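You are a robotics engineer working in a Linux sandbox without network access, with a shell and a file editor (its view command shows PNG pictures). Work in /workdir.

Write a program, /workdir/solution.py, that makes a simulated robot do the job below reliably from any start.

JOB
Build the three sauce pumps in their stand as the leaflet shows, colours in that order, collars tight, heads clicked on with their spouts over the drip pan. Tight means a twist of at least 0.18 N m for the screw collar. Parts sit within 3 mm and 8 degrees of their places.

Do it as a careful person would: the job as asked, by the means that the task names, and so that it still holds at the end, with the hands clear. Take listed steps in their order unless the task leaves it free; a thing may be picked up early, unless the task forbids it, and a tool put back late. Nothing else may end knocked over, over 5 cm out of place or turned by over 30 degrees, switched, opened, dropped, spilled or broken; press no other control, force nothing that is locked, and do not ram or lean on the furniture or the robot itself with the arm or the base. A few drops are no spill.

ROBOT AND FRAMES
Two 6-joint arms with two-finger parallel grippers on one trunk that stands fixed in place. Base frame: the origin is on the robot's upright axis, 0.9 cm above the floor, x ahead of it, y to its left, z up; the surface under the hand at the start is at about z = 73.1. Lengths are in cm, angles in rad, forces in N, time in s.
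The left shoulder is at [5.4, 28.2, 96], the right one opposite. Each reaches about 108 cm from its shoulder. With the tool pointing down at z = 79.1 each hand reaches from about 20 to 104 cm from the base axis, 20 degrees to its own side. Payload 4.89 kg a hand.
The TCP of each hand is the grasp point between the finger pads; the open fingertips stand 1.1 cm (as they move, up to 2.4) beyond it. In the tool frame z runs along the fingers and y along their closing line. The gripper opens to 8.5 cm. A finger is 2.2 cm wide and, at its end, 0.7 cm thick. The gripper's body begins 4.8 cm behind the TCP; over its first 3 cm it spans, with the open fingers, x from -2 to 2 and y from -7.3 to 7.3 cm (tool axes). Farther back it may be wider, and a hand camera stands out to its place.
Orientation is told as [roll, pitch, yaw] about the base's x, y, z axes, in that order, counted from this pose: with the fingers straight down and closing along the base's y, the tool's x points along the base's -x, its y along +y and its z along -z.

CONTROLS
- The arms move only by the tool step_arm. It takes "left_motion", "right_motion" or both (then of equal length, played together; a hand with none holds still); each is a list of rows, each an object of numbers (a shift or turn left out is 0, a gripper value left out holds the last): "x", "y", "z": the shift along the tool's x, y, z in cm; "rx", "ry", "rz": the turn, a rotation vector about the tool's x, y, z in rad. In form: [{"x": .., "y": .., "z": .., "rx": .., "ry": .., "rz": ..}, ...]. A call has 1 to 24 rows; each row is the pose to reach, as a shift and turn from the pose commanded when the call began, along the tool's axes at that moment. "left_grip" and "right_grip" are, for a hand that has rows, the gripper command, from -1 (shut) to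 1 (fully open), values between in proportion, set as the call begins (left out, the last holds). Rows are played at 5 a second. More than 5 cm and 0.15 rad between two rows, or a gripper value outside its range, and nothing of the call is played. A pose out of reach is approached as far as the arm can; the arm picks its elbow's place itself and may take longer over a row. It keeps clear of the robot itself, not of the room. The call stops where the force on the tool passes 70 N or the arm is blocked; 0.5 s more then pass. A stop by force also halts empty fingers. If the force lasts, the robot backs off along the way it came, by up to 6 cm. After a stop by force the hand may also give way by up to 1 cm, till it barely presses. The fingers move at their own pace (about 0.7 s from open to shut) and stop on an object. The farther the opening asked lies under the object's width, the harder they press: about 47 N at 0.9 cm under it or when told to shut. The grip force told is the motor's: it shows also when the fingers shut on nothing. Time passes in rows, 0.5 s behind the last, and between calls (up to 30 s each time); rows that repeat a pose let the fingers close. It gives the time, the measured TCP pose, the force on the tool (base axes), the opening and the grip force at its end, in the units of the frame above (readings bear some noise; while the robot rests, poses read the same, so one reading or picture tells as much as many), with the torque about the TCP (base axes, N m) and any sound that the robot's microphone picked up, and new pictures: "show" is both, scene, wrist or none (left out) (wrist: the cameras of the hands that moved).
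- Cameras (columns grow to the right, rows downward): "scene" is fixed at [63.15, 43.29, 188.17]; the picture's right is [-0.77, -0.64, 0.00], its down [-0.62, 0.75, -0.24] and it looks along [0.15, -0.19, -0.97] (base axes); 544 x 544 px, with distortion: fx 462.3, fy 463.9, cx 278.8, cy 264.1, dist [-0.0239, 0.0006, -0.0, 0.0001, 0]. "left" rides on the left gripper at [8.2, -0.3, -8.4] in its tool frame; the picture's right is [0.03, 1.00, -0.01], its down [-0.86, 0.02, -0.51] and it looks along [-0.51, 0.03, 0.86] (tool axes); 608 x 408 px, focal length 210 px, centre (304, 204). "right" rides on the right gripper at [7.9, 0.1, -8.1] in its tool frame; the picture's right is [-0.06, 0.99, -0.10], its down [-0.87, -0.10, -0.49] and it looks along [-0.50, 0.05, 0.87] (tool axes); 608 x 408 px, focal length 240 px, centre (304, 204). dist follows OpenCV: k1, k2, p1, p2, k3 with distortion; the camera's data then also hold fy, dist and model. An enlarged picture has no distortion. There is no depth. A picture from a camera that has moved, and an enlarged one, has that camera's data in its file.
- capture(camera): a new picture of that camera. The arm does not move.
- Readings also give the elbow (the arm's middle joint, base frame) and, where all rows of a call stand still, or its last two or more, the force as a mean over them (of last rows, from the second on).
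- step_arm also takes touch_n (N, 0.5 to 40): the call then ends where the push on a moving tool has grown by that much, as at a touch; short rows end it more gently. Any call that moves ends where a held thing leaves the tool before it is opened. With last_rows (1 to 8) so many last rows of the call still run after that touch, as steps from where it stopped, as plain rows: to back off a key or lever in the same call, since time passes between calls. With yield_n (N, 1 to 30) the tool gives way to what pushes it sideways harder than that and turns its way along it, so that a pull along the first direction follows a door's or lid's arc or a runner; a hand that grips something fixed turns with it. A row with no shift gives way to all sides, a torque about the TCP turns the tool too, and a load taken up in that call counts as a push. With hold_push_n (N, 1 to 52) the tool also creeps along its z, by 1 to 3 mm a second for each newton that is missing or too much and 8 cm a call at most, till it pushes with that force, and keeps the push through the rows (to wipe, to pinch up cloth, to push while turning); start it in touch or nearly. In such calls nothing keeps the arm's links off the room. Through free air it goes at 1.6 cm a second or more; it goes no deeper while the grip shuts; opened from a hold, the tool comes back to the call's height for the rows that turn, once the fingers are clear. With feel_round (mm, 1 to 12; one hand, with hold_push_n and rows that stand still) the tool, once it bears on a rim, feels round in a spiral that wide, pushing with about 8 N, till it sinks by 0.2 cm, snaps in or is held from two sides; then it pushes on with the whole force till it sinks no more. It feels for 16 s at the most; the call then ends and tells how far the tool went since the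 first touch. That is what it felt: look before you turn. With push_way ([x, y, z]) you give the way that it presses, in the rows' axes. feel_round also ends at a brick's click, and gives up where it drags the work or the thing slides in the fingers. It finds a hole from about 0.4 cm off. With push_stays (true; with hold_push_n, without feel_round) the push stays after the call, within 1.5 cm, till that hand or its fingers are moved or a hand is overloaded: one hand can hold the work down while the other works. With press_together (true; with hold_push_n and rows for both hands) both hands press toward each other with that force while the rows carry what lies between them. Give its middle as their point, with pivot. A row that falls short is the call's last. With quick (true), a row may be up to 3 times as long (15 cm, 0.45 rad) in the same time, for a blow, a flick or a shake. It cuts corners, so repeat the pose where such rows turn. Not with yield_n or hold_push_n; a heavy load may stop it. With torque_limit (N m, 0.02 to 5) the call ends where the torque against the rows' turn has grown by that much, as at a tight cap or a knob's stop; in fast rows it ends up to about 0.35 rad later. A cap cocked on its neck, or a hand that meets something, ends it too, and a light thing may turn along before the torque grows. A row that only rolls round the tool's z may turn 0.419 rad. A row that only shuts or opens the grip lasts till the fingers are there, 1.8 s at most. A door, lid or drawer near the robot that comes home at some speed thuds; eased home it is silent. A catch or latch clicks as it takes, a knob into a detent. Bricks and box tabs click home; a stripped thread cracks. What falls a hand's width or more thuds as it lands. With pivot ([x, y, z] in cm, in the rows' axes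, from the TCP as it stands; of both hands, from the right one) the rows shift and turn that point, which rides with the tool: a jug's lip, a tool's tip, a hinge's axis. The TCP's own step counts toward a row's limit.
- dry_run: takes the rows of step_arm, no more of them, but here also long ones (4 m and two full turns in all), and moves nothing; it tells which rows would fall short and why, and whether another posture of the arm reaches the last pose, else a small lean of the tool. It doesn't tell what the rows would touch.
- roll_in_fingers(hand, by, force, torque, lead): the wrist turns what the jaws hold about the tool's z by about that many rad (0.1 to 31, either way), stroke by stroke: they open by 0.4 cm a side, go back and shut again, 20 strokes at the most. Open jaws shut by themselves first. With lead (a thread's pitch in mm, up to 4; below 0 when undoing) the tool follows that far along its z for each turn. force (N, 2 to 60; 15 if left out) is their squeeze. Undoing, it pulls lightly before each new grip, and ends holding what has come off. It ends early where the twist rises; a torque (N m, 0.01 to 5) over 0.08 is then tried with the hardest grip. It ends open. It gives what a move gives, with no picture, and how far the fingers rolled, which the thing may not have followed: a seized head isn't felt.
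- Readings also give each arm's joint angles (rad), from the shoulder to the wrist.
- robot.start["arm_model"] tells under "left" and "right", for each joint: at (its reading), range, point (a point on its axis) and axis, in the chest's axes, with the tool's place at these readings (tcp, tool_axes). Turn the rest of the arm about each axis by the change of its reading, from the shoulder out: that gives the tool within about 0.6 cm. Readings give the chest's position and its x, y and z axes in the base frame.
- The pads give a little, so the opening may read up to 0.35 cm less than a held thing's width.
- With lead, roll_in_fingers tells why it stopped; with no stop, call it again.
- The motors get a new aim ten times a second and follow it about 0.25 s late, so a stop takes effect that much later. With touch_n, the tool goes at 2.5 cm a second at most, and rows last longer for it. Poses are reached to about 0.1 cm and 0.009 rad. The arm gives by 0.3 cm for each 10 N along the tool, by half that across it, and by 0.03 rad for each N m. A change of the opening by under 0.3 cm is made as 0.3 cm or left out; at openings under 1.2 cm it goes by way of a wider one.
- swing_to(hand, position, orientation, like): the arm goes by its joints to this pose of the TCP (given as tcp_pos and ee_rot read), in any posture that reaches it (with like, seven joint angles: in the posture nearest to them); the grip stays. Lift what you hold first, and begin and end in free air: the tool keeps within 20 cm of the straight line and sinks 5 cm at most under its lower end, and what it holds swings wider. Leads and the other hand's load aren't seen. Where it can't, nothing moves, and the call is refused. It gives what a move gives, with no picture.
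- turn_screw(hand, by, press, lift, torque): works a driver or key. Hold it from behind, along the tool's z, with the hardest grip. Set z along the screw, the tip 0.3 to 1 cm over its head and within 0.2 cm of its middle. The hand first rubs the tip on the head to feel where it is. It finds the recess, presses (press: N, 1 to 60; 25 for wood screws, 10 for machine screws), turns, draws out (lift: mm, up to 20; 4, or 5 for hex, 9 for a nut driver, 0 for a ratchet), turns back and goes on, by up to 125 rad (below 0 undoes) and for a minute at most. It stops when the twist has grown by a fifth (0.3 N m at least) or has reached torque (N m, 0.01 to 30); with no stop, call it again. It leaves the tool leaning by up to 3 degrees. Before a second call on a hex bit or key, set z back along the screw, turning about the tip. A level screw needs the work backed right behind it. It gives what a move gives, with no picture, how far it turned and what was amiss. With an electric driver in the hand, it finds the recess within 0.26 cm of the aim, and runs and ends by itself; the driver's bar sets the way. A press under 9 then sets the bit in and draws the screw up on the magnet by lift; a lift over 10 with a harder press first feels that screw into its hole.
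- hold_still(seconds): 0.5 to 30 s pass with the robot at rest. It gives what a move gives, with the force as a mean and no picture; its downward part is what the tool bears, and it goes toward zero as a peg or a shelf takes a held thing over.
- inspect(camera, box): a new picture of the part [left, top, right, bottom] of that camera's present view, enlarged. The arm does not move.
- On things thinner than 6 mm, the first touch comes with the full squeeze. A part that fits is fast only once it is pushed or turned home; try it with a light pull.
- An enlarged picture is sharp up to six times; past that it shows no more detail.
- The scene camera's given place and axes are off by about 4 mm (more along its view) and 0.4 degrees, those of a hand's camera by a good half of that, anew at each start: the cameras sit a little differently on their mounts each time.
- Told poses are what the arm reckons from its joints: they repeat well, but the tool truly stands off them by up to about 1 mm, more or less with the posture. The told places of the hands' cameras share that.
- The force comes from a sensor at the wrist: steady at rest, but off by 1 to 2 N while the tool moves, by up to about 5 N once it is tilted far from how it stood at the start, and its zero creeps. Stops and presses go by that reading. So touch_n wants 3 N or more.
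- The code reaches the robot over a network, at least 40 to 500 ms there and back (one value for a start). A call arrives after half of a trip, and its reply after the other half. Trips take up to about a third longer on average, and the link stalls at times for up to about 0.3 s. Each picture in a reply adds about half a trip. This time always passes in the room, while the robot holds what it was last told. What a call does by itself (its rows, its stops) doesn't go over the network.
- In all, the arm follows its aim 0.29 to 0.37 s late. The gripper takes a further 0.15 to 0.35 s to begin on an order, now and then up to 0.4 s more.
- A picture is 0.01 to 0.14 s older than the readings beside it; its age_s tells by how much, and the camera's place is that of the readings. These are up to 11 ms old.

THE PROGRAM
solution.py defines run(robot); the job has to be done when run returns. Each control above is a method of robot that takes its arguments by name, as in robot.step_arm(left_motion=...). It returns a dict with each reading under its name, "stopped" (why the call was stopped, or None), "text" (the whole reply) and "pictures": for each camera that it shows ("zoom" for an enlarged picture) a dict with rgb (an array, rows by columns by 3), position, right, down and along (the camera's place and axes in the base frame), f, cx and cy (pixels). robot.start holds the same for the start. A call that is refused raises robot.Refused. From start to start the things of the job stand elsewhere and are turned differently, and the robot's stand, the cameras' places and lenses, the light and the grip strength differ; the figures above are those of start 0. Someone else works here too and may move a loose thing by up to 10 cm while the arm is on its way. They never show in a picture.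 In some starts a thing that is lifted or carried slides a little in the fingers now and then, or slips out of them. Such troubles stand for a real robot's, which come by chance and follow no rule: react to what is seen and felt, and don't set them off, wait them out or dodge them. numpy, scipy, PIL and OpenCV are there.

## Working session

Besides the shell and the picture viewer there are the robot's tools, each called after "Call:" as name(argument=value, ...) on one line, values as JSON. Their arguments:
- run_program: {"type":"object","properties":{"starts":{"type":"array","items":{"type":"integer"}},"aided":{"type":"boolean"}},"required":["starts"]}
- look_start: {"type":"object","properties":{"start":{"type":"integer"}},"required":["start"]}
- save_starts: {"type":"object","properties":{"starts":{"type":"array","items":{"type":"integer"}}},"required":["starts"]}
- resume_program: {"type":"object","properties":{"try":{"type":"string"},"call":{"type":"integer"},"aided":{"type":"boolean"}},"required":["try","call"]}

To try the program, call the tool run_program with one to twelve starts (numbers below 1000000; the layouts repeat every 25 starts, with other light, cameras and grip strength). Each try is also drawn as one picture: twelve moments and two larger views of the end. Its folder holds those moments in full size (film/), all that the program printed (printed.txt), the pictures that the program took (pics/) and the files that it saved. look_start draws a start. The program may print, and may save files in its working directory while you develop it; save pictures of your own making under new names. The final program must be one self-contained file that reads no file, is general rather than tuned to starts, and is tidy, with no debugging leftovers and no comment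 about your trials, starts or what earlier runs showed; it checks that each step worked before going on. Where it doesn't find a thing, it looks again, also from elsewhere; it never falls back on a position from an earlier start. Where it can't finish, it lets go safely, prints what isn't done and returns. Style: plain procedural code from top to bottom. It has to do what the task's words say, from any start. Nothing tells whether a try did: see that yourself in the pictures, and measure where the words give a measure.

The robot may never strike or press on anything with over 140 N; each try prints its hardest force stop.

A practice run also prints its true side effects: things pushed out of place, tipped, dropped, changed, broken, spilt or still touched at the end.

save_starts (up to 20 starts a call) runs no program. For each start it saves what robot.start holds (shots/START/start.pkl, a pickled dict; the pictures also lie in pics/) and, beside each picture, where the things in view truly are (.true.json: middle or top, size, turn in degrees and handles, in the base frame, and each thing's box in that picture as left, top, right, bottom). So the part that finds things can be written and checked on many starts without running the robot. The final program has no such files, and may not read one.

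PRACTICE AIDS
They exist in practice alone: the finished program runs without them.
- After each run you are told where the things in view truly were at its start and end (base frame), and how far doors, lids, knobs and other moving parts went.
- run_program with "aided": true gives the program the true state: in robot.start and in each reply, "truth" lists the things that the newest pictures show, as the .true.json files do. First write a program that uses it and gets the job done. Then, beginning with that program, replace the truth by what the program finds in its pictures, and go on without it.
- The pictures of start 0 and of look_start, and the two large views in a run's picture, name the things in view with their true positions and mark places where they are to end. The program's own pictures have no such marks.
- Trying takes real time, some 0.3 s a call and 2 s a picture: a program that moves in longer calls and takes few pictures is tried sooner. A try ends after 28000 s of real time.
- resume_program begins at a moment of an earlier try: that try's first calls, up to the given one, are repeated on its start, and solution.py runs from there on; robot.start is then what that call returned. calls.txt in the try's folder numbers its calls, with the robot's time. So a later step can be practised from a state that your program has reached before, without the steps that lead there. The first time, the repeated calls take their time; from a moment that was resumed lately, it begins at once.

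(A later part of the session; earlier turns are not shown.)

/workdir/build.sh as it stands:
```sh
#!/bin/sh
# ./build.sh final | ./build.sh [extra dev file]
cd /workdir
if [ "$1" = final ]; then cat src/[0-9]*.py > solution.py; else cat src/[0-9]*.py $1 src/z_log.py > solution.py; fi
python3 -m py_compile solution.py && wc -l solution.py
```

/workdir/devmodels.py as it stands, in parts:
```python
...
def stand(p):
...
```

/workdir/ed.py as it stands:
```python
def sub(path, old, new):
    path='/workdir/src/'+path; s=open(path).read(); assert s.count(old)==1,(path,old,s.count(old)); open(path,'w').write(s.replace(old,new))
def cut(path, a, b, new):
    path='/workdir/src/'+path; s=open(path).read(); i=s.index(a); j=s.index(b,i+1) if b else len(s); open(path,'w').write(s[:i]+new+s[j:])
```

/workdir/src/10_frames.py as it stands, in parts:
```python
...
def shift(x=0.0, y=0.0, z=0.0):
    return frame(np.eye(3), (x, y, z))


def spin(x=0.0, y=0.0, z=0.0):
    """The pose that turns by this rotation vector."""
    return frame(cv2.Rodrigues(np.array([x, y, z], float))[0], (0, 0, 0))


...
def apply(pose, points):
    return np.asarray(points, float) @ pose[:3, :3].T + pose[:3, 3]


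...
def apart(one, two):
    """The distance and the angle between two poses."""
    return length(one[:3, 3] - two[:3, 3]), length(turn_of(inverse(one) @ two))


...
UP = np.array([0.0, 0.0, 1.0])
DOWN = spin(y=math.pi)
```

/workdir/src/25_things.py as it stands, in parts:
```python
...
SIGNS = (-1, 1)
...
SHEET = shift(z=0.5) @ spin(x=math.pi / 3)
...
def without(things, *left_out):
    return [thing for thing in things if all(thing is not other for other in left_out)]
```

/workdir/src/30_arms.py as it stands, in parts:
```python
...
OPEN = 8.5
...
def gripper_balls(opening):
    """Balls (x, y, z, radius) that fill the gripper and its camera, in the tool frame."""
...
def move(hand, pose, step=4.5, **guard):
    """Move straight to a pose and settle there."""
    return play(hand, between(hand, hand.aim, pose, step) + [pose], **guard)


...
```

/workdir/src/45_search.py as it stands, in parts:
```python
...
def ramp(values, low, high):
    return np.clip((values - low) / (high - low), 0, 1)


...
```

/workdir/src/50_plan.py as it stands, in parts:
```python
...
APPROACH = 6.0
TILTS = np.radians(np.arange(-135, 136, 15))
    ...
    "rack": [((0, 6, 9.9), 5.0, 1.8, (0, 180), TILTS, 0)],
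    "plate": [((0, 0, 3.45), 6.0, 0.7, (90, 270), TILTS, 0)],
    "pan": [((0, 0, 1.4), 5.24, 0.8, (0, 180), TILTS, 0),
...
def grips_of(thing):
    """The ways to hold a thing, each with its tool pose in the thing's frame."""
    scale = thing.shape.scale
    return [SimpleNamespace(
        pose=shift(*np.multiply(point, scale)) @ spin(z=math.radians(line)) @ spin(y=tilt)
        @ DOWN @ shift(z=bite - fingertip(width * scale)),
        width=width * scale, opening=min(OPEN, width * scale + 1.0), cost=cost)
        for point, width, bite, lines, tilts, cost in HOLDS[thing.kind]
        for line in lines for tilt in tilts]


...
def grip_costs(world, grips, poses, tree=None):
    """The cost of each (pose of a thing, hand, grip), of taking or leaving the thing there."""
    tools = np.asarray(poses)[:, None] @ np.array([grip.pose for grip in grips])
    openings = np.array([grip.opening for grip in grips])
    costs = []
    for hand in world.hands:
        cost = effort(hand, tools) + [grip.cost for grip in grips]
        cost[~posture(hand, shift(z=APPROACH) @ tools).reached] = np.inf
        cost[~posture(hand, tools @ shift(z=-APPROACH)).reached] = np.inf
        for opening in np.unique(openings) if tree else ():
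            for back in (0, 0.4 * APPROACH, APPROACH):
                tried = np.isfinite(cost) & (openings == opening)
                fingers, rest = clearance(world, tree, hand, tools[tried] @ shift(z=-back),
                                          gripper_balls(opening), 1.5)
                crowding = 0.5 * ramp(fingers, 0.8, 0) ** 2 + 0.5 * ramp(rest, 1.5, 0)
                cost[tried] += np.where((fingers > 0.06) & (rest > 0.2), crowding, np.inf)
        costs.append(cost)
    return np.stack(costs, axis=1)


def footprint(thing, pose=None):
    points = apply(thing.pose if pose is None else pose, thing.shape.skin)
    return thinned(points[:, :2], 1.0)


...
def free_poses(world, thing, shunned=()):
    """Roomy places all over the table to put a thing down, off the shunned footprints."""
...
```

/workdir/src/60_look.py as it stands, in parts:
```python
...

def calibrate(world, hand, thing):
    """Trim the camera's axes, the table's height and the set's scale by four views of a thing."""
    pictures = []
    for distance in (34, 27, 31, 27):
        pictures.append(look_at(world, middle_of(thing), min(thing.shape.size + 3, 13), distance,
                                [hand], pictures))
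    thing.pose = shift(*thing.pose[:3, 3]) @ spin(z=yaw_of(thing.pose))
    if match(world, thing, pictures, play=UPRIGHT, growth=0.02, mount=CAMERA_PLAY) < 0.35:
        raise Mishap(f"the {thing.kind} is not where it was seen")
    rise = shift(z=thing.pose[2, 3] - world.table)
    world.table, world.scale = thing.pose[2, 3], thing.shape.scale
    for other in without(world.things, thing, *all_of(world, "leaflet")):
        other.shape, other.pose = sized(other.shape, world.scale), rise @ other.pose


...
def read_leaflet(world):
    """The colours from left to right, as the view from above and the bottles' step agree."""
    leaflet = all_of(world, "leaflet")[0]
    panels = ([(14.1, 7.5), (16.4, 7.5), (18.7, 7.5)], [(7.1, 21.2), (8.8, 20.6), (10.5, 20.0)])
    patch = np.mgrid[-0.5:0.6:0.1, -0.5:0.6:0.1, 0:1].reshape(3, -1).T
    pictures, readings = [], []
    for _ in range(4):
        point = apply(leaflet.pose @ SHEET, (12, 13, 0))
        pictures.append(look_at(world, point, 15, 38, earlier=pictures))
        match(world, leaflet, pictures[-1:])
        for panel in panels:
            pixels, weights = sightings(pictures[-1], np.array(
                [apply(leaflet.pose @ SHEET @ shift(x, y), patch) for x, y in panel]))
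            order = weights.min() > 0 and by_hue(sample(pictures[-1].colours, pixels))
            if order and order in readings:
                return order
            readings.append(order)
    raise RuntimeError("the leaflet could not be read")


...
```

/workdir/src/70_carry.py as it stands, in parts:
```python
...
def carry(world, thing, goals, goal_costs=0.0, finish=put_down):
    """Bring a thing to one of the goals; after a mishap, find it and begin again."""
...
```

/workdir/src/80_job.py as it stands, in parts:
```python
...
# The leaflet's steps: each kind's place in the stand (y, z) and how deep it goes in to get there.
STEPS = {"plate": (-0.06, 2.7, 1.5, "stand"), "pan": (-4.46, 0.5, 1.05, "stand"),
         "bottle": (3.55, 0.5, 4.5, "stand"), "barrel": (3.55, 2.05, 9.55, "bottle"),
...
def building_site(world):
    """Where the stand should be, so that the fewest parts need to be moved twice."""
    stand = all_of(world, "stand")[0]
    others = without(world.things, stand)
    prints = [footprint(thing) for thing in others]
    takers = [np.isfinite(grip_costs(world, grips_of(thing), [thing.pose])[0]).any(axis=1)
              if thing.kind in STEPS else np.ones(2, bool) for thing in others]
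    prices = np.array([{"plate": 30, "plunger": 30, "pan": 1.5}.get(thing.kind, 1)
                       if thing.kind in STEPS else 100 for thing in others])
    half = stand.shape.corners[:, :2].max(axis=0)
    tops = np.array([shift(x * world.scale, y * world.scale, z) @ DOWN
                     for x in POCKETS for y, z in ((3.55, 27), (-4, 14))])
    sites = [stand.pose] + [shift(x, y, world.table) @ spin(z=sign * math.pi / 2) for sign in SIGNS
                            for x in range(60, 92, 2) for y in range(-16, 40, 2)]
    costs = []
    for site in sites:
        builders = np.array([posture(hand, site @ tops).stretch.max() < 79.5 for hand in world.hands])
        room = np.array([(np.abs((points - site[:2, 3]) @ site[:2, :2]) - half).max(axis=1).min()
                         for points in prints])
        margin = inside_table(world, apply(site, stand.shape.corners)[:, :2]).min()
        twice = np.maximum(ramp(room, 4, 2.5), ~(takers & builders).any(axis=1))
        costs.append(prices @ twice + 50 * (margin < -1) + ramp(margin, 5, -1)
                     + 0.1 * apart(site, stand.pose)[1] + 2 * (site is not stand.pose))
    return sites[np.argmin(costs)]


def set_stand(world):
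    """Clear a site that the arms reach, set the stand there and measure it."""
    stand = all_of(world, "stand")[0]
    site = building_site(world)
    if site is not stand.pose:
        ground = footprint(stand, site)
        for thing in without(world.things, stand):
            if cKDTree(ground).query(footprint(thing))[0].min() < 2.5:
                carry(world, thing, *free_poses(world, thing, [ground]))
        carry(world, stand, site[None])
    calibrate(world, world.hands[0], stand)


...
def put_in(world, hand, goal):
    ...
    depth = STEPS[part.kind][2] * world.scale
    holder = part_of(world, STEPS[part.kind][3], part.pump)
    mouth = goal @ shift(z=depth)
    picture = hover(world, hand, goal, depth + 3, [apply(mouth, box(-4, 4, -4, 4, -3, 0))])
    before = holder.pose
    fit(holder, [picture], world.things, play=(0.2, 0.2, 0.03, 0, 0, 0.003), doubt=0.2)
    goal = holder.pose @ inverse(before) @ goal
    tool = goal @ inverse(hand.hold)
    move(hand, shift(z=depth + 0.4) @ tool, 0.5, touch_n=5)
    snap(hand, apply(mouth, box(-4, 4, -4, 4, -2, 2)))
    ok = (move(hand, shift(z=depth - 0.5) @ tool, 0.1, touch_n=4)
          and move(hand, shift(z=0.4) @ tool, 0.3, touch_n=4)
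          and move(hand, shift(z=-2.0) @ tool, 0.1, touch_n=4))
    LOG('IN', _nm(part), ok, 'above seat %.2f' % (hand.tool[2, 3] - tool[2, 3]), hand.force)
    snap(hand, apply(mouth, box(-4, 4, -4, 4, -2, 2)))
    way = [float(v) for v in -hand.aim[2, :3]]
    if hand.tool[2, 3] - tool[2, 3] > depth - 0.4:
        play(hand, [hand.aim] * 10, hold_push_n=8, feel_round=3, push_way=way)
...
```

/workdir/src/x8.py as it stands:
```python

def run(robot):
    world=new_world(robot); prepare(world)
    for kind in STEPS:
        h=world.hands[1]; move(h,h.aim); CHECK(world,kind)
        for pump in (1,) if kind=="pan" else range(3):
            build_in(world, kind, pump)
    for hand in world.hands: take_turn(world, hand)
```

View /workdir/tmp/a.png

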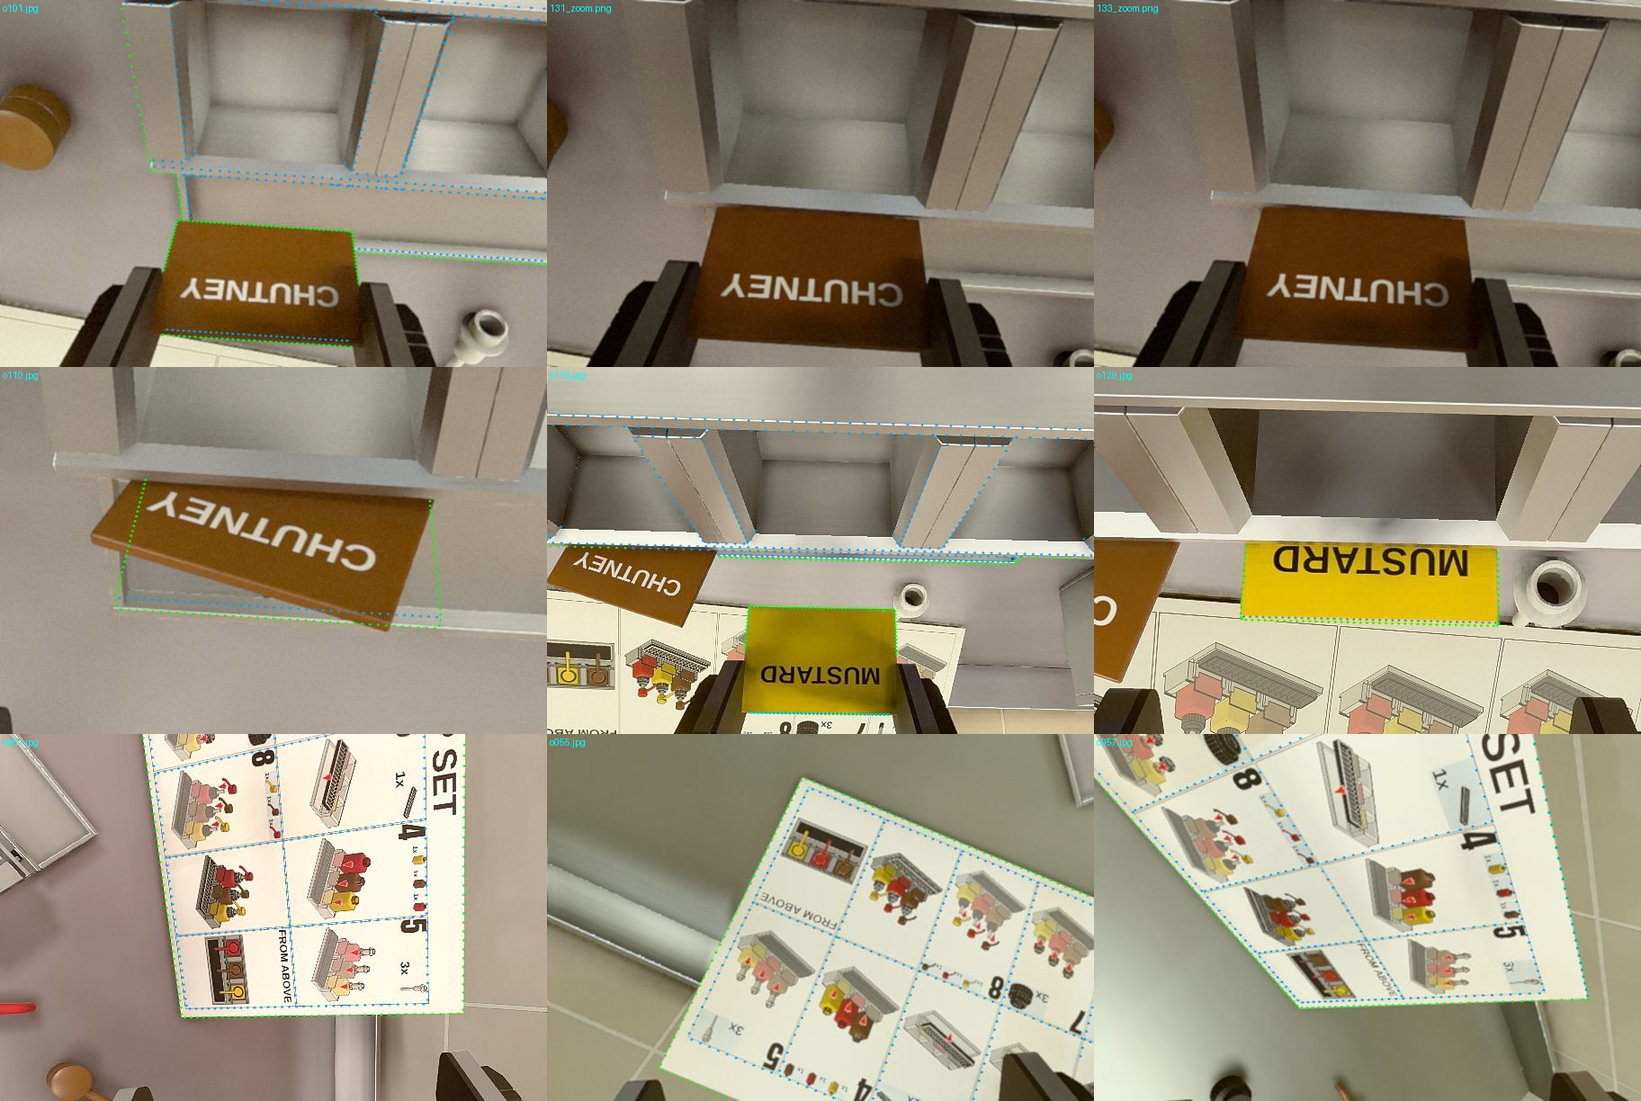

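View /workdir/runs/011_start3/film.png

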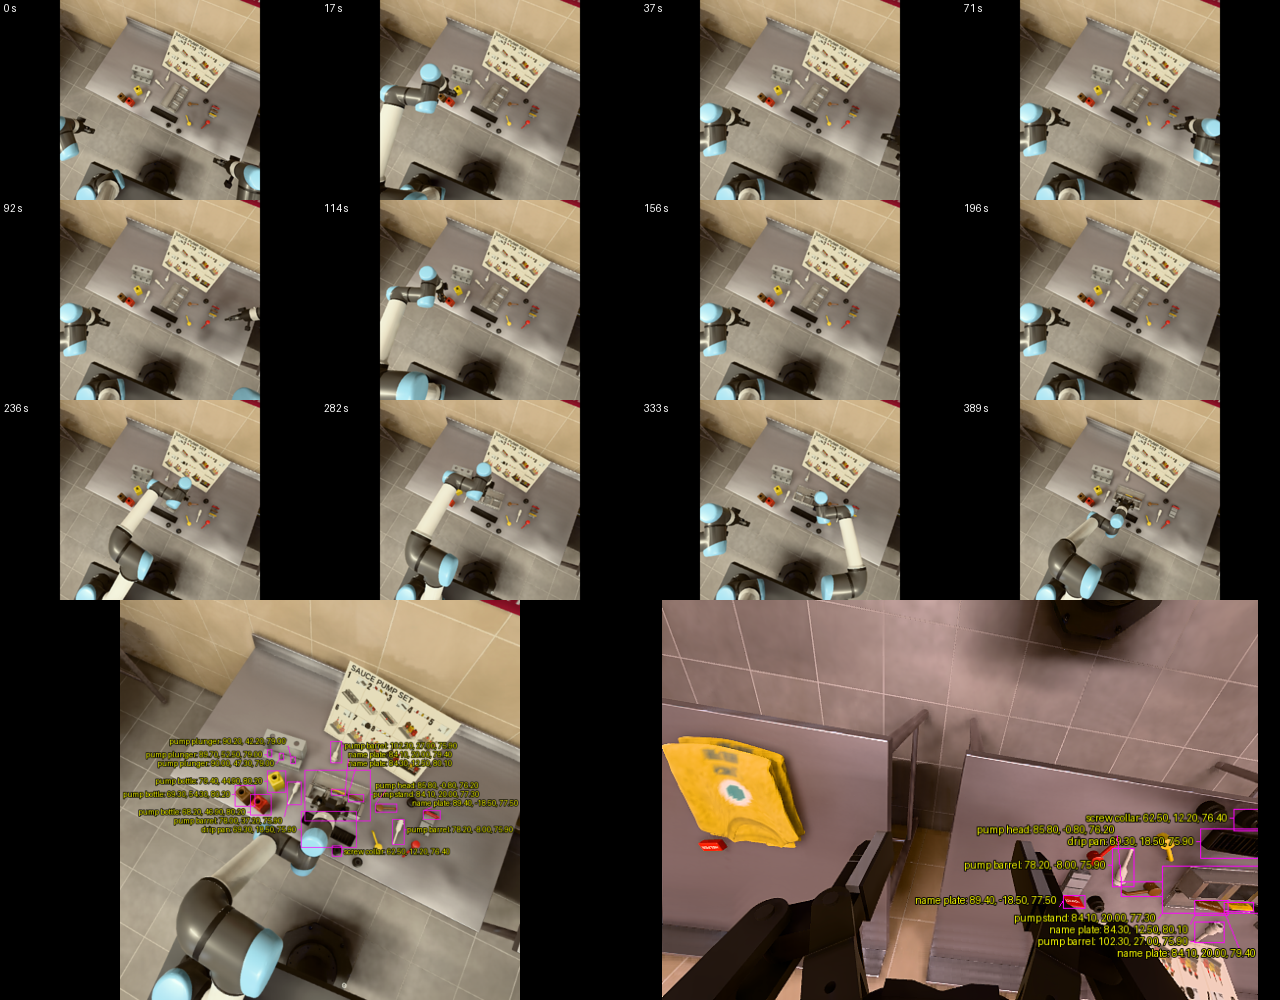

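```bash
cd /workdir && python3 - <<'EOF'
from ed import *
sub('60_look.py','''[apply(leaflet.pose @ SHEET @ shift(x, y), patch) for x, y in panel]))''','''[apply(leaflet.pose, leaflet.shape.scale * apply(SHEET @ shift(x, y), patch))
                 for x, y in panel]))''')
sub('50_plan.py','''            for back in (0, 0.4 * APPROACH, APPROACH):''','''            for back, shut in ((0, 0), (0, 1), (0.4 * APPROACH, 0), (APPROACH, 0)):''')
sub('50_plan.py','gripper_balls(opening), 1.5)','gripper_balls(opening - shut), 1.5)')
sub('50_plan.py','crowding = 0.5 * ramp(fingers, 0.8, 0) ** 2 + 0.5 * ramp(rest, 1.5, 0)','crowding = 0.4 * ramp(fingers, 0.8, 0) ** 2 + 0.4 * ramp(rest, 1.5, 0)')
sub('50_plan.py','opening=min(OPEN, width * scale + 1.0)','opening=width * scale + 1')
sub('50_plan.py','''"plate": [((0, 0, 3.45), 6.0, 0.7, (90, 270), TILTS, 0)],''','''"plate": [((0, 0, 3.5), 6.0, 0.65, (90, 270), TILTS, 0),
              ((0, 0, 3.8), 6.0, 0.6, (90, 270), TILTS, 1)],''')
sub('80_job.py','''    takers = [np.isfinite(grip_costs(world, grips_of(thing), [thing.pose])[0]).any(axis=1)
''','''    takers = [(grip_costs(world, grips_of(thing), [thing.pose])[0] < 0.9).any(axis=1)
''')
sub('80_job.py','''    tops = np.array([shift(x * world.scale, y * world.scale, z) @ DOWN
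                     for x in POCKETS for y, z in ((3.55, 27), (-4, 14))])
    sites = [stand.pose] + [shift(x, y, world.table) @ spin(z=sign * math.pi / 2) for sign in SIGNS
                            for x in range(60, 92, 2) for y in range(-16, 40, 2)]
''','''    tops = np.array([shift(x * world.scale, 3.55 * world.scale, 27) @ DOWN for x in POCKETS])
    sites = [shift(x, y, world.table) @ spin(z=-math.pi / 2)
             for x in range(60, 90, 2) for y in range(-16, 40, 2)]
''')
sub('80_job.py','''                     + 0.1 * apart(site, stand.pose)[1] + 2 * (site is not stand.pose))''','''                     + 3 * (not builders.all()))''')
cut('80_job.py','    if site is not stand.pose:','    calibrate(','''    ground = footprint(stand, site)
    for thing in without(world.things, stand):
        if cKDTree(ground).query(footprint(thing))[0].min() < 2.5:
            carry(world, thing, *free_poses(world, thing, [ground]))
    carry(world, stand, site[None])
''')
sub('80_job.py','(-0.06, 2.7, 1.5, "stand")','(-0.08, 2.6, 1.6, "stand")')
sub('80_job.py','''    move(hand, shift(z=depth + 0.4) @ tool, 0.5, touch_n=5)
''','''    if part.kind == "plate":
        move(hand, shift(*-0.35 * holder.pose[:3, 1] + (depth + 1.5) * UP) @ tool, 0.5, touch_n=5)
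        move(hand, shift(*-0.35 * holder.pose[:3, 1] + (depth + 0.35) * UP) @ tool, 0.5, touch_n=5)
    move(hand, shift(z=depth + 0.35) @ tool, 0.5, touch_n=5)
''')
EOF
./build.sh src/x8.py
```

```text
1480 solution.py
```

Call:
run_program(starts=[0,3,6])

```text
start 0: the program ran to its end; ended at 1015 s after 383 calls; force stops 0; side effects: none; picture: runs/012_start0/film.png
truly, at the start (base frame, cm): pump stand middle [90.2, 24.9, 75.5], turned 123.0 degrees; pump bottle middle [73.8, 72.5, 78.5], turned 102.0 degrees; pump barrel middle [106.5, 48.8, 74.1], turned 92.0 degrees; pump plunger middle [94.0, 61.5, 77.2], turned 73.0 degrees; name plate middle [95.6, -13.0, 75.7], turned -76.0 degrees; pump bottle middle [72.3, 53.9, 78.5], turned 16.0 degrees; pump barrel middle [79.6, 59.5, 74.1], turned 140.0 degrees; pump plunger middle [91.9, 56.6, 77.2], turned 16.0 degrees; name plate middle [92.5, -14.5, 75.7], turned -75.0 degrees; pump bottle middle [71.8, 40.8, 78.5], turned -34.0 degrees; pump barrel middle [82.5, 45.8, 74.1], turned -178.0 degrees; pump plunger middle [89.8, 51.7, 77.2], turned 37.0 degrees; name plate middle [89.3, -15.4, 75.7], turned -75.0 degrees; drip pan middle [71.1, 23.9, 74.1], turned -93.0 degrees; screw collar middle [64.9, -1.9, 74.6], turned -111.0 degrees; pump head middle [91.1, 5.5, 74.4], turned 80.0 degrees
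truly, at the end (base frame, cm): pump stand middle [70.0, 2.0, 75.5], turned -90.0 degrees; pump bottle middle [73.5, 9.7, 79.2], turned 90.0 degrees; pump barrel middle [106.5, 48.8, 74.1], turned 92.0 degrees; pump plunger middle [94.0, 61.5, 77.2], turned 73.0 degrees; name plate middle [70.0, 9.8, 77.6], turned -90.0 degrees; pump bottle middle [73.6, 2.0, 79.2], turned -90.0 degrees; pump barrel middle [79.5, 59.6, 74.1], turned 140.0 degrees; pump plunger middle [91.9, 56.6, 77.2], turned 16.0 degrees; name plate middle [70.0, 2.1, 77.6], turned -90.0 degrees; pump bottle middle [73.5, -5.7, 79.2], turned -89.0 degrees; pump barrel middle [73.5, 9.8, 80.7], turned 54.0 degrees; pump plunger middle [89.8, 51.7, 77.2], turned 37.0 degrees; name plate middle [70.0, -5.7, 77.6], turned -90.0 degrees; drip pan middle [65.8, 1.9, 74.8], turned 91.0 degrees; screw collar middle [70.1, -16.0, 74.6], turned -50.0 degrees; pump head middle [91.1, 5.5, 74.4], turned 80.0 degrees

start 3: the program ran to its end; ended at 188 s after 57 calls; force stops 0; side effects: none; picture: runs/012_start3/film.png
truly, at the start (base frame, cm): pump stand middle [85.9, 15.2, 77.3], turned 168.0 degrees; pump bottle middle [69.3, 54.3, 80.2], turned 157.0 degrees; pump barrel middle [78.0, 37.2, 75.9], turned 83.0 degrees; pump plunger middle [89.7, 52.5, 79.0], turned -119.0 degrees; name plate middle [86.1, -18.2, 77.5], turned -95.0 degrees; pump bottle middle [79.4, 44.9, 80.2], turned -39.0 degrees; pump barrel middle [92.1, 31.0, 75.9], turned 158.0 degrees; pump plunger middle [90.0, 47.3, 79.0], turned -101.0 degrees; name plate middle [82.8, -17.9, 77.5], turned -95.0 degrees; pump bottle middle [68.2, 46.9, 80.2], turned -14.0 degrees; pump barrel middle [102.3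, 27.0, 75.9], turned -86.0 degrees; pump plunger middle [90.2, 42.2, 79.0], turned 67.0 degrees; name plate middle [89.4, -18.5, 77.5], turned -95.0 degrees; drip pan middle [69.3, 18.5, 75.9], turned -96.0 degrees; screw collar middle [62.5, 12.2, 76.4], turned -131.0 degrees; pump head middle [85.8, -0.8, 76.2], turned 19.0 degrees
truly, at the end (base frame, cm): pump stand middle [85.9, 15.2, 77.3], turned 168.0 degrees; pump bottle middle [69.3, 54.3, 80.2], turned 157.0 degrees; pump barrel middle [78.0, 37.2, 75.9], turned 83.0 degrees; pump plunger middle [89.7, 52.5, 79.0], turned -119.0 degrees; name plate middle [86.1, -18.2, 77.5], turned -95.0 degrees; pump bottle middle [79.4, 44.9, 80.2], turned -39.0 degrees; pump barrel middle [92.1, 31.0, 75.9], turned 158.0 degrees; pump plunger middle [90.0, 47.3, 79.0], turned -101.0 degrees; name plate middle [82.8, -17.9, 77.5], turned -95.0 degrees; pump bottle middle [68.2, 46.9, 80.2], turned -14.0 degrees; pump barrel middle [102.3, 27.0, 75.9], turned -86.0 degrees; pump plunger middle [90.2, 42.2, 79.0], turned 67.0 degrees; name plate middle [89.4, -18.5, 77.5], turned -95.0 degrees; drip pan middle [69.3, 18.5, 75.9], turned -96.0 degrees; screw collar middle [62.5, 12.2, 76.4], turned -131.0 degrees; pump head middle [85.8, -0.8, 76.2], turned 19.0 degrees

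start 6: the program ran to its end; ended at 598 s after 275 calls; force stops 0; side effects: none; picture: runs/012_start6/film.png
truly, at the start (base frame, cm): pump stand middle [83.6, 22.8, 76.5], turned 53.0 degrees; pump bottle middle [66.3, 49.9, 79.4], turned -110.0 degrees; pump barrel middle [94.9, 51.7, 75.1], turned 97.0 degrees; pump plunger middle [79.8, 58.8, 78.1], turned -89.0 degrees; name plate middle [73.9, -2.3, 76.7], turned -92.0 degrees; pump bottle middle [73.8, 70.3, 79.4], turned -174.0 degrees; pump barrel middle [85.1, 71.1, 75.1], turned 170.0 degrees; pump plunger middle [79.9, 53.5, 78.1], turned -28.0 degrees; name plate middle [77.2, -2.9, 76.7], turned -92.0 degrees; pump bottle middle [67.1, 42.1, 79.4], turned -3.0 degrees; pump barrel middle [89.9, 40.4, 75.1], turned 93.0 degrees; pump plunger middle [80.0, 48.3, 78.1], turned 151.0 degrees; name plate middle [70.6, -2.1, 76.7], turned -92.0 degrees; drip pan middle [66.2, 13.9, 75.1], turned -95.0 degrees; screw collar middle [93.7, 3.3, 75.6], turned -59.0 degrees; pump head middle [102.7, -10.5, 75.4], turned 173.0 degrees
truly, at the end (base frame, cm): pump stand middle [82.1, 22.0, 76.5], turned -90.0 degrees; pump bottle middle [85.5, 29.6, 80.1], turned -90.0 degrees; pump barrel middle [94.9, 51.7, 75.1], turned 97.0 degrees; pump plunger middle [79.8, 58.8, 78.1], turned -89.0 degrees; name plate middle [81.9, 29.7, 79.3], turned -91.0 degrees; pump bottle middle [85.5, 22.1, 80.1], turned 90.0 degrees; pump barrel middle [85.5, 29.6, 81.6], turned 141.0 degrees; pump plunger middle [79.9, 53.5, 78.1], turned -28.0 degrees; name plate middle [82.0, 22.0, 78.6], turned -90.0 degrees; pump bottle middle [85.5, 14.4, 80.1], turned -90.0 degrees; pump barrel middle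 [85.4, 22.1, 81.6], turned 83.0 degrees; pump plunger middle [80.0, 48.3, 78.1], turned 151.0 degrees; name plate middle [82.0, 14.5, 78.6], turned -90.0 degrees; drip pan middle [77.9, 22.1, 75.8], turned -90.0 degrees; screw collar middle [93.7, 3.3, 75.6], turned -59.0 degrees; pump head middle [102.7, -10.5, 75.4], turned 173.0 degrees
```

```bash
cd /workdir; cat > lg.sh <<'EOF'
#!/bin/sh
# lg.sh RUN from-call [grep -v pattern]
awk -v a=${2:-0} -F@ '$1+0>=a' /workdir/runs/$1/log.txt | grep -v "${3:-pads}" | sed -E "s/'push_way': \[[^]]*\]//; s/stopped in row ([0-9]+) \((left|right) hand\)/r\1/; s/the force on the tool changed by as much as was asked/touch/; s/; the commanded pose.*//; s/ +/ /g; s/'//g; s/\[ /[/g" | cut -c1-${W:-220}
EOF
chmod +x lg.sh; ./lg.sh 012_start0 58 "touch_n\|picked\|hold_push_n': [0-9]*, 'push"; ./lg.sh 012_start3 57
```

```text
60@188 fit pan 0.79 d [0.15 0.12 -0.01] 0.0deg [71.14 23.95 73.01] t2 y87
66@202 fit pan 0.83 d [-0.03 -0.03 -0.02] 0.5deg [80. 17.98 77.08] t1 y120
70@212 PLAN headY 2s [83.99 -2.12 73.15] t1 y-84 right w3.0 take [84.04 -2.1 76.31] t1 y-134 leave [86. -6. 76.25] t0 y160 
73@222 fit headY 0.80 d [0.15 0.05 0.01] 0.6deg [84.14 -2.08 73.17] t1 y-83
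79@237 fit headY 0.85 d [0.13 -0.03 -0.16] 0.2deg [85.88 -5.98 77.24] t0 y-150
83@247 PLAN collar 2s [64.75 -1.92 73.07] t0 y1 left w4.0 take [64.75 -1.92 75.84] t0 y121 leave [70. -16. 75.86] t0 y-180 
86@258 fit collar 0.79 d [0.08 0.12 0.03] 1.3deg [64.83 -1.8 73.1 ] t0 y-1
92@273 fit collar 0.78 d [0.05 -0.03 -0.08] 0.3deg [69.92 -16.04 77.19] t0 y60
96@284 PLAN stand 0s [90.06 24.87 73.21] t0 y123 left w6.5 take [87.2 23. 77.35] t0 y123 leave [73.41 2. 77.24] t0 y-90 
98@287 fit stand 0.69 d [0.03 0.1 -0.04] 0.3deg [90.09 24.96 73.17] t0 y123
104@304 fit stand 0.71 d [-0.03 0.02 0.04] 0.4deg [70.07 2.12 77.04] t0 y-90
117@342 fit stand 0.60 d [-0.04 0.01 -0.09] 0.1deg [70.01 2.02 73.05] t0 y-90
117@342 CAL left stand table 73.05 scale 0.9656 [-0.01 0.02 -0. ] [1.69 -0.87 1.71]
118@344 == checkpoint plate
118@344 PLAN plateR 0s [95.54 -13.04 73.58] t0 y104 right w5.8 take [95.2 -13.13 78.25] t15 y-166 leave [69.61 9.74 80.24] t15 y180 
121@353 fit plateR 0.92 d [0.16 0.03 0.01] 0.5deg [95.72 -13.01 73.59] t0 y104
127@368 fit plateR 0.80 d [-0.03 -0.03 -0.07] 0.3deg [69.99 9.78 80.14] t0 y90
127@368 fit stand 0.80 d [0.09 -0.01 0.05] 0.3deg [70.1 2.01 73.1 ] t0 y-90
134@381 IN plateR False above seat -0.01 [-0.3 0.4 0.4]
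136@385 PUSHED 10 above seat -0.03 [0.4 0.5 10.1]
139@390 fit plateR 0.82 d [-0.01 0.01 -0.09] 0.2deg [70.07 9.8 75.5 ] t0 y90
139@390 SEAT plateR [-8.07 -0.01 2.48] t0 y-180
139@390 PLAN plateB 0s [92.5 -14.55 73.6 ] t0 y105 right w5.8 take [92.17 -14.64 78.27] t15 y-165 leave [69.68 2.01 80.29] t15 y-180 
141@394 fit plateB 0.90 d [0.08 0. 0.01] 0.5deg [92.6 -14.55 73.61] t0 y105
147@409 fit plateB 0.79 d [-0.01 -0.02 -0.05] 0.3deg [70.06 2.02 80.23] t0 y90
147@409 fit stand 0.79 d [-0.02 0. 0.03] 0.1deg [70.09 2.01 73.13] t0 y-90
154@422 IN plateB False above seat -0.05 [0.1 0.1 0.6]
156@425 PUSHED 10 above seat -0.06 [0.5 0.3 9.1]
159@430 fit plateB 0.81 d [0. 0. -0.02] 0.1deg [70.03 2.06 75.55] t0 y90
159@430 SEAT plateB [-0.05 -0.06 2.51] t0 y180
159@430 PLAN plateY 0s [89.28 -15.4 73.65] t1 y104 right w5.8 take [89.19 -15.42 78.36] t1 y-166 leave [70.04 -5.71 80.36] t0 y-180 
161@434 fit plateY 0.95 d [0.03 0.01 -0.05] 0.7deg [89.29 -15.4 73.6 ] t1 y105
167@449 fit plateY 0.92 d [-0.04 0.01 -0.03] 0.1deg [70.1 -5.75 80.18] t0 y90
167@449 fit stand 0.78 d [-0.04 -0.02 -0.01] 0.1deg [70.05 1.99 73.12] t0 y-90
174@462 IN plateY False above seat -0.08 [-0.1 0.1 0.8]
176@465 PUSHED 10 above seat -0.08 [-0.4 0.6 9.9]
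179@470 fit plateY 0.90 d [-0.01 -0.01 -0.04] 0.0deg [70.11 -5.73 75.51] t0 y90
179@470 SEAT plateY [8. 0.02 2.48] t0 y180
180@472 == checkpoint pan
180@472 PLAN pan 0s [80.06 18.01 73.05] t0 y120 left w0.2 take [82.17 19.19 76.89] t0 y120 leave [63.31 1.96 77.43] t0 y-90 
183@480 fit pan 0.86 d [0.02 0.01 -0. ] 0.1deg [80.08 18.01 73.05] t0 y120
190@500 fit pan 0.77 d [0.04 0.08 0.11] 1.1deg [65.67 1.88 77.52] t1 y-90
190@500 fit stand 0.59 d [-0.07 -0.01 -0.03] 0.1deg [69.98 1.99 73.09] t0 y-90
195@509 IN pan False above seat 0.24 [-0.5 -0.5 1.7]
197@512 PUSHED 10 above seat 0.18 [-2.6 1.3 9.9]
200@518 fit pan 0.70 d [-0.01 0.02 0.12] 0.4deg [65.7 1.92 73.88] t1 y-89
200@518 SEAT pan [0.06 -4.42 0.82] t1 y0
201@520 == checkpoint bottle
201@520 PLAN bottleR 0s [73.76 72.47 73.01] t1 y11 left w5.2 take [73.71 72.4 81.75] t1 y-169 leave [73.38 9.72 82.31] t0 y-180 
203@525 fit bottleR 0.84 d [-0. 0.04 -0.01] 1.1deg [73.75 72.5 73.01] t0 y12
210@544 fit bottleR 0.76 d [-0.06 -0.03 0.01] 1.1deg [73.3 9.71 80.95] t1 y0
210@544 fit stand 0.59 d [0.02 0.07 -0.02] 0.1deg [70. 2.06 73.07] t0 y-90
215@555 IN bottleR False above seat 0.27 [-0.2 -1.1 1. ]
217@559 PUSHED 10 above seat 0.25 [-0.1 1. 8.8]
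220@564 fit bottleR 0.87 d [-0. -0. -0.06] 0.0deg [73.47 9.73 73.75] t0 y0
220@564 SEAT bottleR [-7.94 3.6 0.7 ] t0 y90
220@564 PLAN bottleB 0s [72.19 53.82 73.03] t0 y15 left w5.2 take [72.15 53.78 81.77] t0 y-165 leave [73.43 2.06 82.29] t0 y90 
222@568 fit bottleB 0.76 d [0.07 0.12 -0.01] 0.3deg [72.26 53.93 73.02] t0 y16
229@587 fit bottleB 0.65 d [-0.03 0.03 0.33] 0.8deg [73.45 2.08 80.56] t1 y-90
229@587 fit stand 0.56 d [0.08 -0. 0.01] 0.0deg [70.08 2.06 73.08] t0 y-90
234@598 IN bottleB False above seat 0.26 [0.4 -0.9 1.8]
236@602 PUSHED 10 above seat 0.25 [-0.7 -0.9 9.4]
239@606 fit bottleB 0.75 d [-0.03 0.01 -0.05] 0.0deg [73.5 2.05 73.76] t0 y-90
239@606 SEAT bottleB [0.01 3.55 0.71] t0 y0
239@606 PLAN bottleY 0s [71.7 40.73 73.12] t0 y57 left w5.2 take [71.67 40.73 81.86] t0 y147 leave [73.51 -5.66 82.3 ] t0 y90 
241@610 fit bottleY 0.85 d [0.1 0.14 -0.01] 1.2deg [71.8 40.87 73.11] t0 y56
248@628 fit bottleY 0.78 d [-0.05 -0.05 0.06] 1.0deg [73.4 -5.65 80.79] t1 y-0
248@628 fit stand 0.56 d [-0. 0.01 0. ] 0.0deg [70.07 2.07 73.08] t0 y-90
253@640 IN bottleY False above seat 0.29 [0.4 -0.7 0.9]
255@644 PUSHED 10 above seat 0.29 [0.5 -0.6 9.3]
258@648 fit bottleY 0.85 d [-0.01 -0.01 0.05] 0.2deg [73.51 -5.65 73.9 ] t0 y1
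258@648 SEAT bottleY [7.99 3.56 0.85] t0 y91
259@650 == checkpoint barrel
259@650 PLAN barrel 3s [82.75 40.54 73.46] t83 y-175 left w2.0 take [81.8 52.17 76.36] t38 y-85 leave [72.01 10.19 86.98] t45 y165 
262@662 fit barrel 0.77 d [0.12 -0.01 -0.02] 0.1deg [82.87 40.54 73.44] t83 y-175
268@681 fit barrel 0.74 d [0.02 -0.02 0.01] 0.4deg [73.52 9.76 87.25] t0 y75
268@681 fit bottleR 0.76 d [-0.02 0.02 0. ] 0.0deg [73.45 9.75 73.75] t0 y0
274@697 IN barrel False above seat 0.25 [1.5 -0.8 0.6]
276@700 PUSHED 6 above seat 0.25 [0. -0.8 6. ]
277@703 PUSHED 20 above seat 0.21 [1.4 -1.6 19.1]
280@708 fit barrel 0.73 d [-0. -0.02 -0.02] 0.0deg [73.69 9.78 75.29] t1 y75
280@708 SEAT barrel [-7.98 3.76 2.29] t1 y165
280@708 PLAN barrel 5s [76.23 55.41 73.51] t84 y142 left w2.0 take [82.84 63.76 76.81] t9 y-128 leave [80. 65.36 76.86] t8 y-90 VIA
282@718 fit barrel 0.88 d [0.03 -0.01 -0.04] 0.8deg [76.32 55.37 73.4 ] t83 y142
285@728 PRINT the fingers did not get the barrel; trying again
287@732 FIND AGAIN barrel
291@741 search barrel 0s ([76.34 55.33 73.4 ] t83 y142, 0.63) 
291@741 found again barrel [76.34 55.33 73.4 ] t83 y142
291@741 PLAN barrel 5s [76.34 55.33 73.4 ] t83 y142 left w2.0 take [82.83 63.72 76.83] t8 y-128 leave [80. 65.36 76.86] t8 y-90 VIA
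294@755 fit barrel 0.87 d [-0.01 0.04 -0.01] 0.3deg [76.29 55.4 73.39] t83 y142
297@765 PRINT the fingers did not get the barrel; trying again
299@769 FIND AGAIN barrel
303@777 search barrel 0s ([76.32 55.34 73.4 ] t83 y142, 0.63) 
303@777 found again barrel [76.32 55.34 73.4 ] t83 y142
303@777 PLAN barrel 5s [76.32 55.34 73.4 ] t83 y142 left w2.0 take [82.79 63.74 76.84] t8 y-128 leave [80. 65.36 76.86] t8 y-90 VIA
306@791 fit barrel 0.86 d [-0.01 0.02 -0.01] 0.3deg [76.27 55.38 73.4 ] t83 y142
309@801 PRINT the fingers did not get the barrel; trying again
311@805 FIND AGAIN barrel
315@813 search barrel 0s ([76.24 55.37 73.4 ] t83 y142, 0.64) 
315@813 found again barrel [76.24 55.37 73.4 ] t83 y142
315@813 PLAN barrel 5s [76.24 55.37 73.4 ] t83 y142 left w2.0 take [82.75 63.74 76.86] t8 y-128 leave [80. 65.36 76.86] t8 y-90 VIA
318@827 fit barrel 0.88 d [-0.03 0.04 -0.01] 0.4deg [76.17 55.43 73.41] t83 y142
321@837 PRINT the fingers did not get the barrel; trying again
323@842 FIND AGAIN barrel
327@849 search barrel 1s (doubt, [array([60.1 , 39.7 , 74.32])])
331@861 search barrel 1s (doubt, [array([63.17, 52.48, 74.29]), array([61.02, 33.28, 74.31]), array([59.84, 22.51, 74.3 ])])
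335@872 search barrel 0s ([76.23 55.43 73.55] t84 y142, 0.75) 
335@872 found again barrel [76.23 55.43 73.55] t84 y142
335@872 PLAN barrel 5s [76.23 55.43 73.55] t84 y142 left w2.0 take [82.75 63.86 76.8 ] t9 y-128 leave [80. 65.36 76.86] t8 y-90 VIA
338@885 fit barrel 0.88 d [-0.03 -0.05 -0.04] 0.7deg [76.2 55.39 73.42] t83 y142
341@895 PRINT the fingers did not get the barrel; trying again
343@899 FIND AGAIN barrel
347@907 search barrel 0s ([76.27 55.39 73.38] t83 y142, 0.62) 
347@907 found again barrel [76.27 55.39 73.38] t83 y142
347@907 PLAN barrel 5s [76.27 55.39 73.38] t83 y142 left w2.0 take [82.72 63.79 76.83] t8 y-128 leave [80. 65.36 76.86] t8 y-90 VIA
350@921 fit barrel 0.87 d [-0.02 -0.03 -0. ] 0.2deg [76.23 55.37 73.39] t83 y142
353@930 PRINT the fingers did not get the barrel; trying again
355@935 FIND AGAIN barrel
359@943 search barrel 0s ([76.26 55.38 73.4 ] t83 y142, 0.64) 
359@943 found again barrel [76.26 55.38 73.4 ] t83 y142
359@943 PLAN barrel 5s [76.26 55.38 73.4 ] t83 y142 left w2.0 take [82.73 63.78 76.83] t8 y-128 leave [80. 65.36 76.86] t8 y-90 VIA
362@956 fit barrel 0.88 d [-0.02 -0.01 -0.01] 0.2deg [76.21 55.39 73.4 ] t83 y142
365@966 PRINT the fingers did not get the barrel; trying again
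367@970 FIND AGAIN barrel
371@978 search barrel 0s ([76.24 55.36 73.4 ] t83 y142, 0.63) 
371@978 found again barrel [76.24 55.36 73.4 ] t83 y142
371@978 PLAN barrel 5s [76.24 55.36 73.4 ] t83 y142 left w2.0 take [82.7 63.77 76.84] t8 y-128 leave [80. 65.36 76.86] t8 y-90 VIA
374@992 fit barrel 0.87 d [-0.01 0.03 -0.01] 0.2deg [76.21 55.4 73.4 ] t83 y142
377@1002 PRINT the fingers did not get the barrel; trying again
379@1006 FIND AGAIN barrel
383@1014 search barrel 0s ([76.25 55.36 73.4 ] t83 y143, 0.63) 
383@1014 found again barrel [76.25 55.36 73.4 ] t83 y143
383@1014 CRASH carry:1272 < build_in:1375 < run:1403 < run:1478 RuntimeError: the barrel could not be brought to its place
383@1014 cpu 141
57@188 fit leaflet 0.73 d [0.16 0.29 0.01] 0.1deg [104.42 13.91 75.13] t1 y-103
57@188 order [brown, yellow, red]
57@188 site [76. 20. 74.98] t0 y-90
57@188 CRASH _amin:47 < plan_move:1179 < carry:1258 < set_stand:1323 < prepare:1396 < run:1399 < run:1478 ValueError: zero-size array to reduction operation minimum which has no identity
57@188 cpu 69
```

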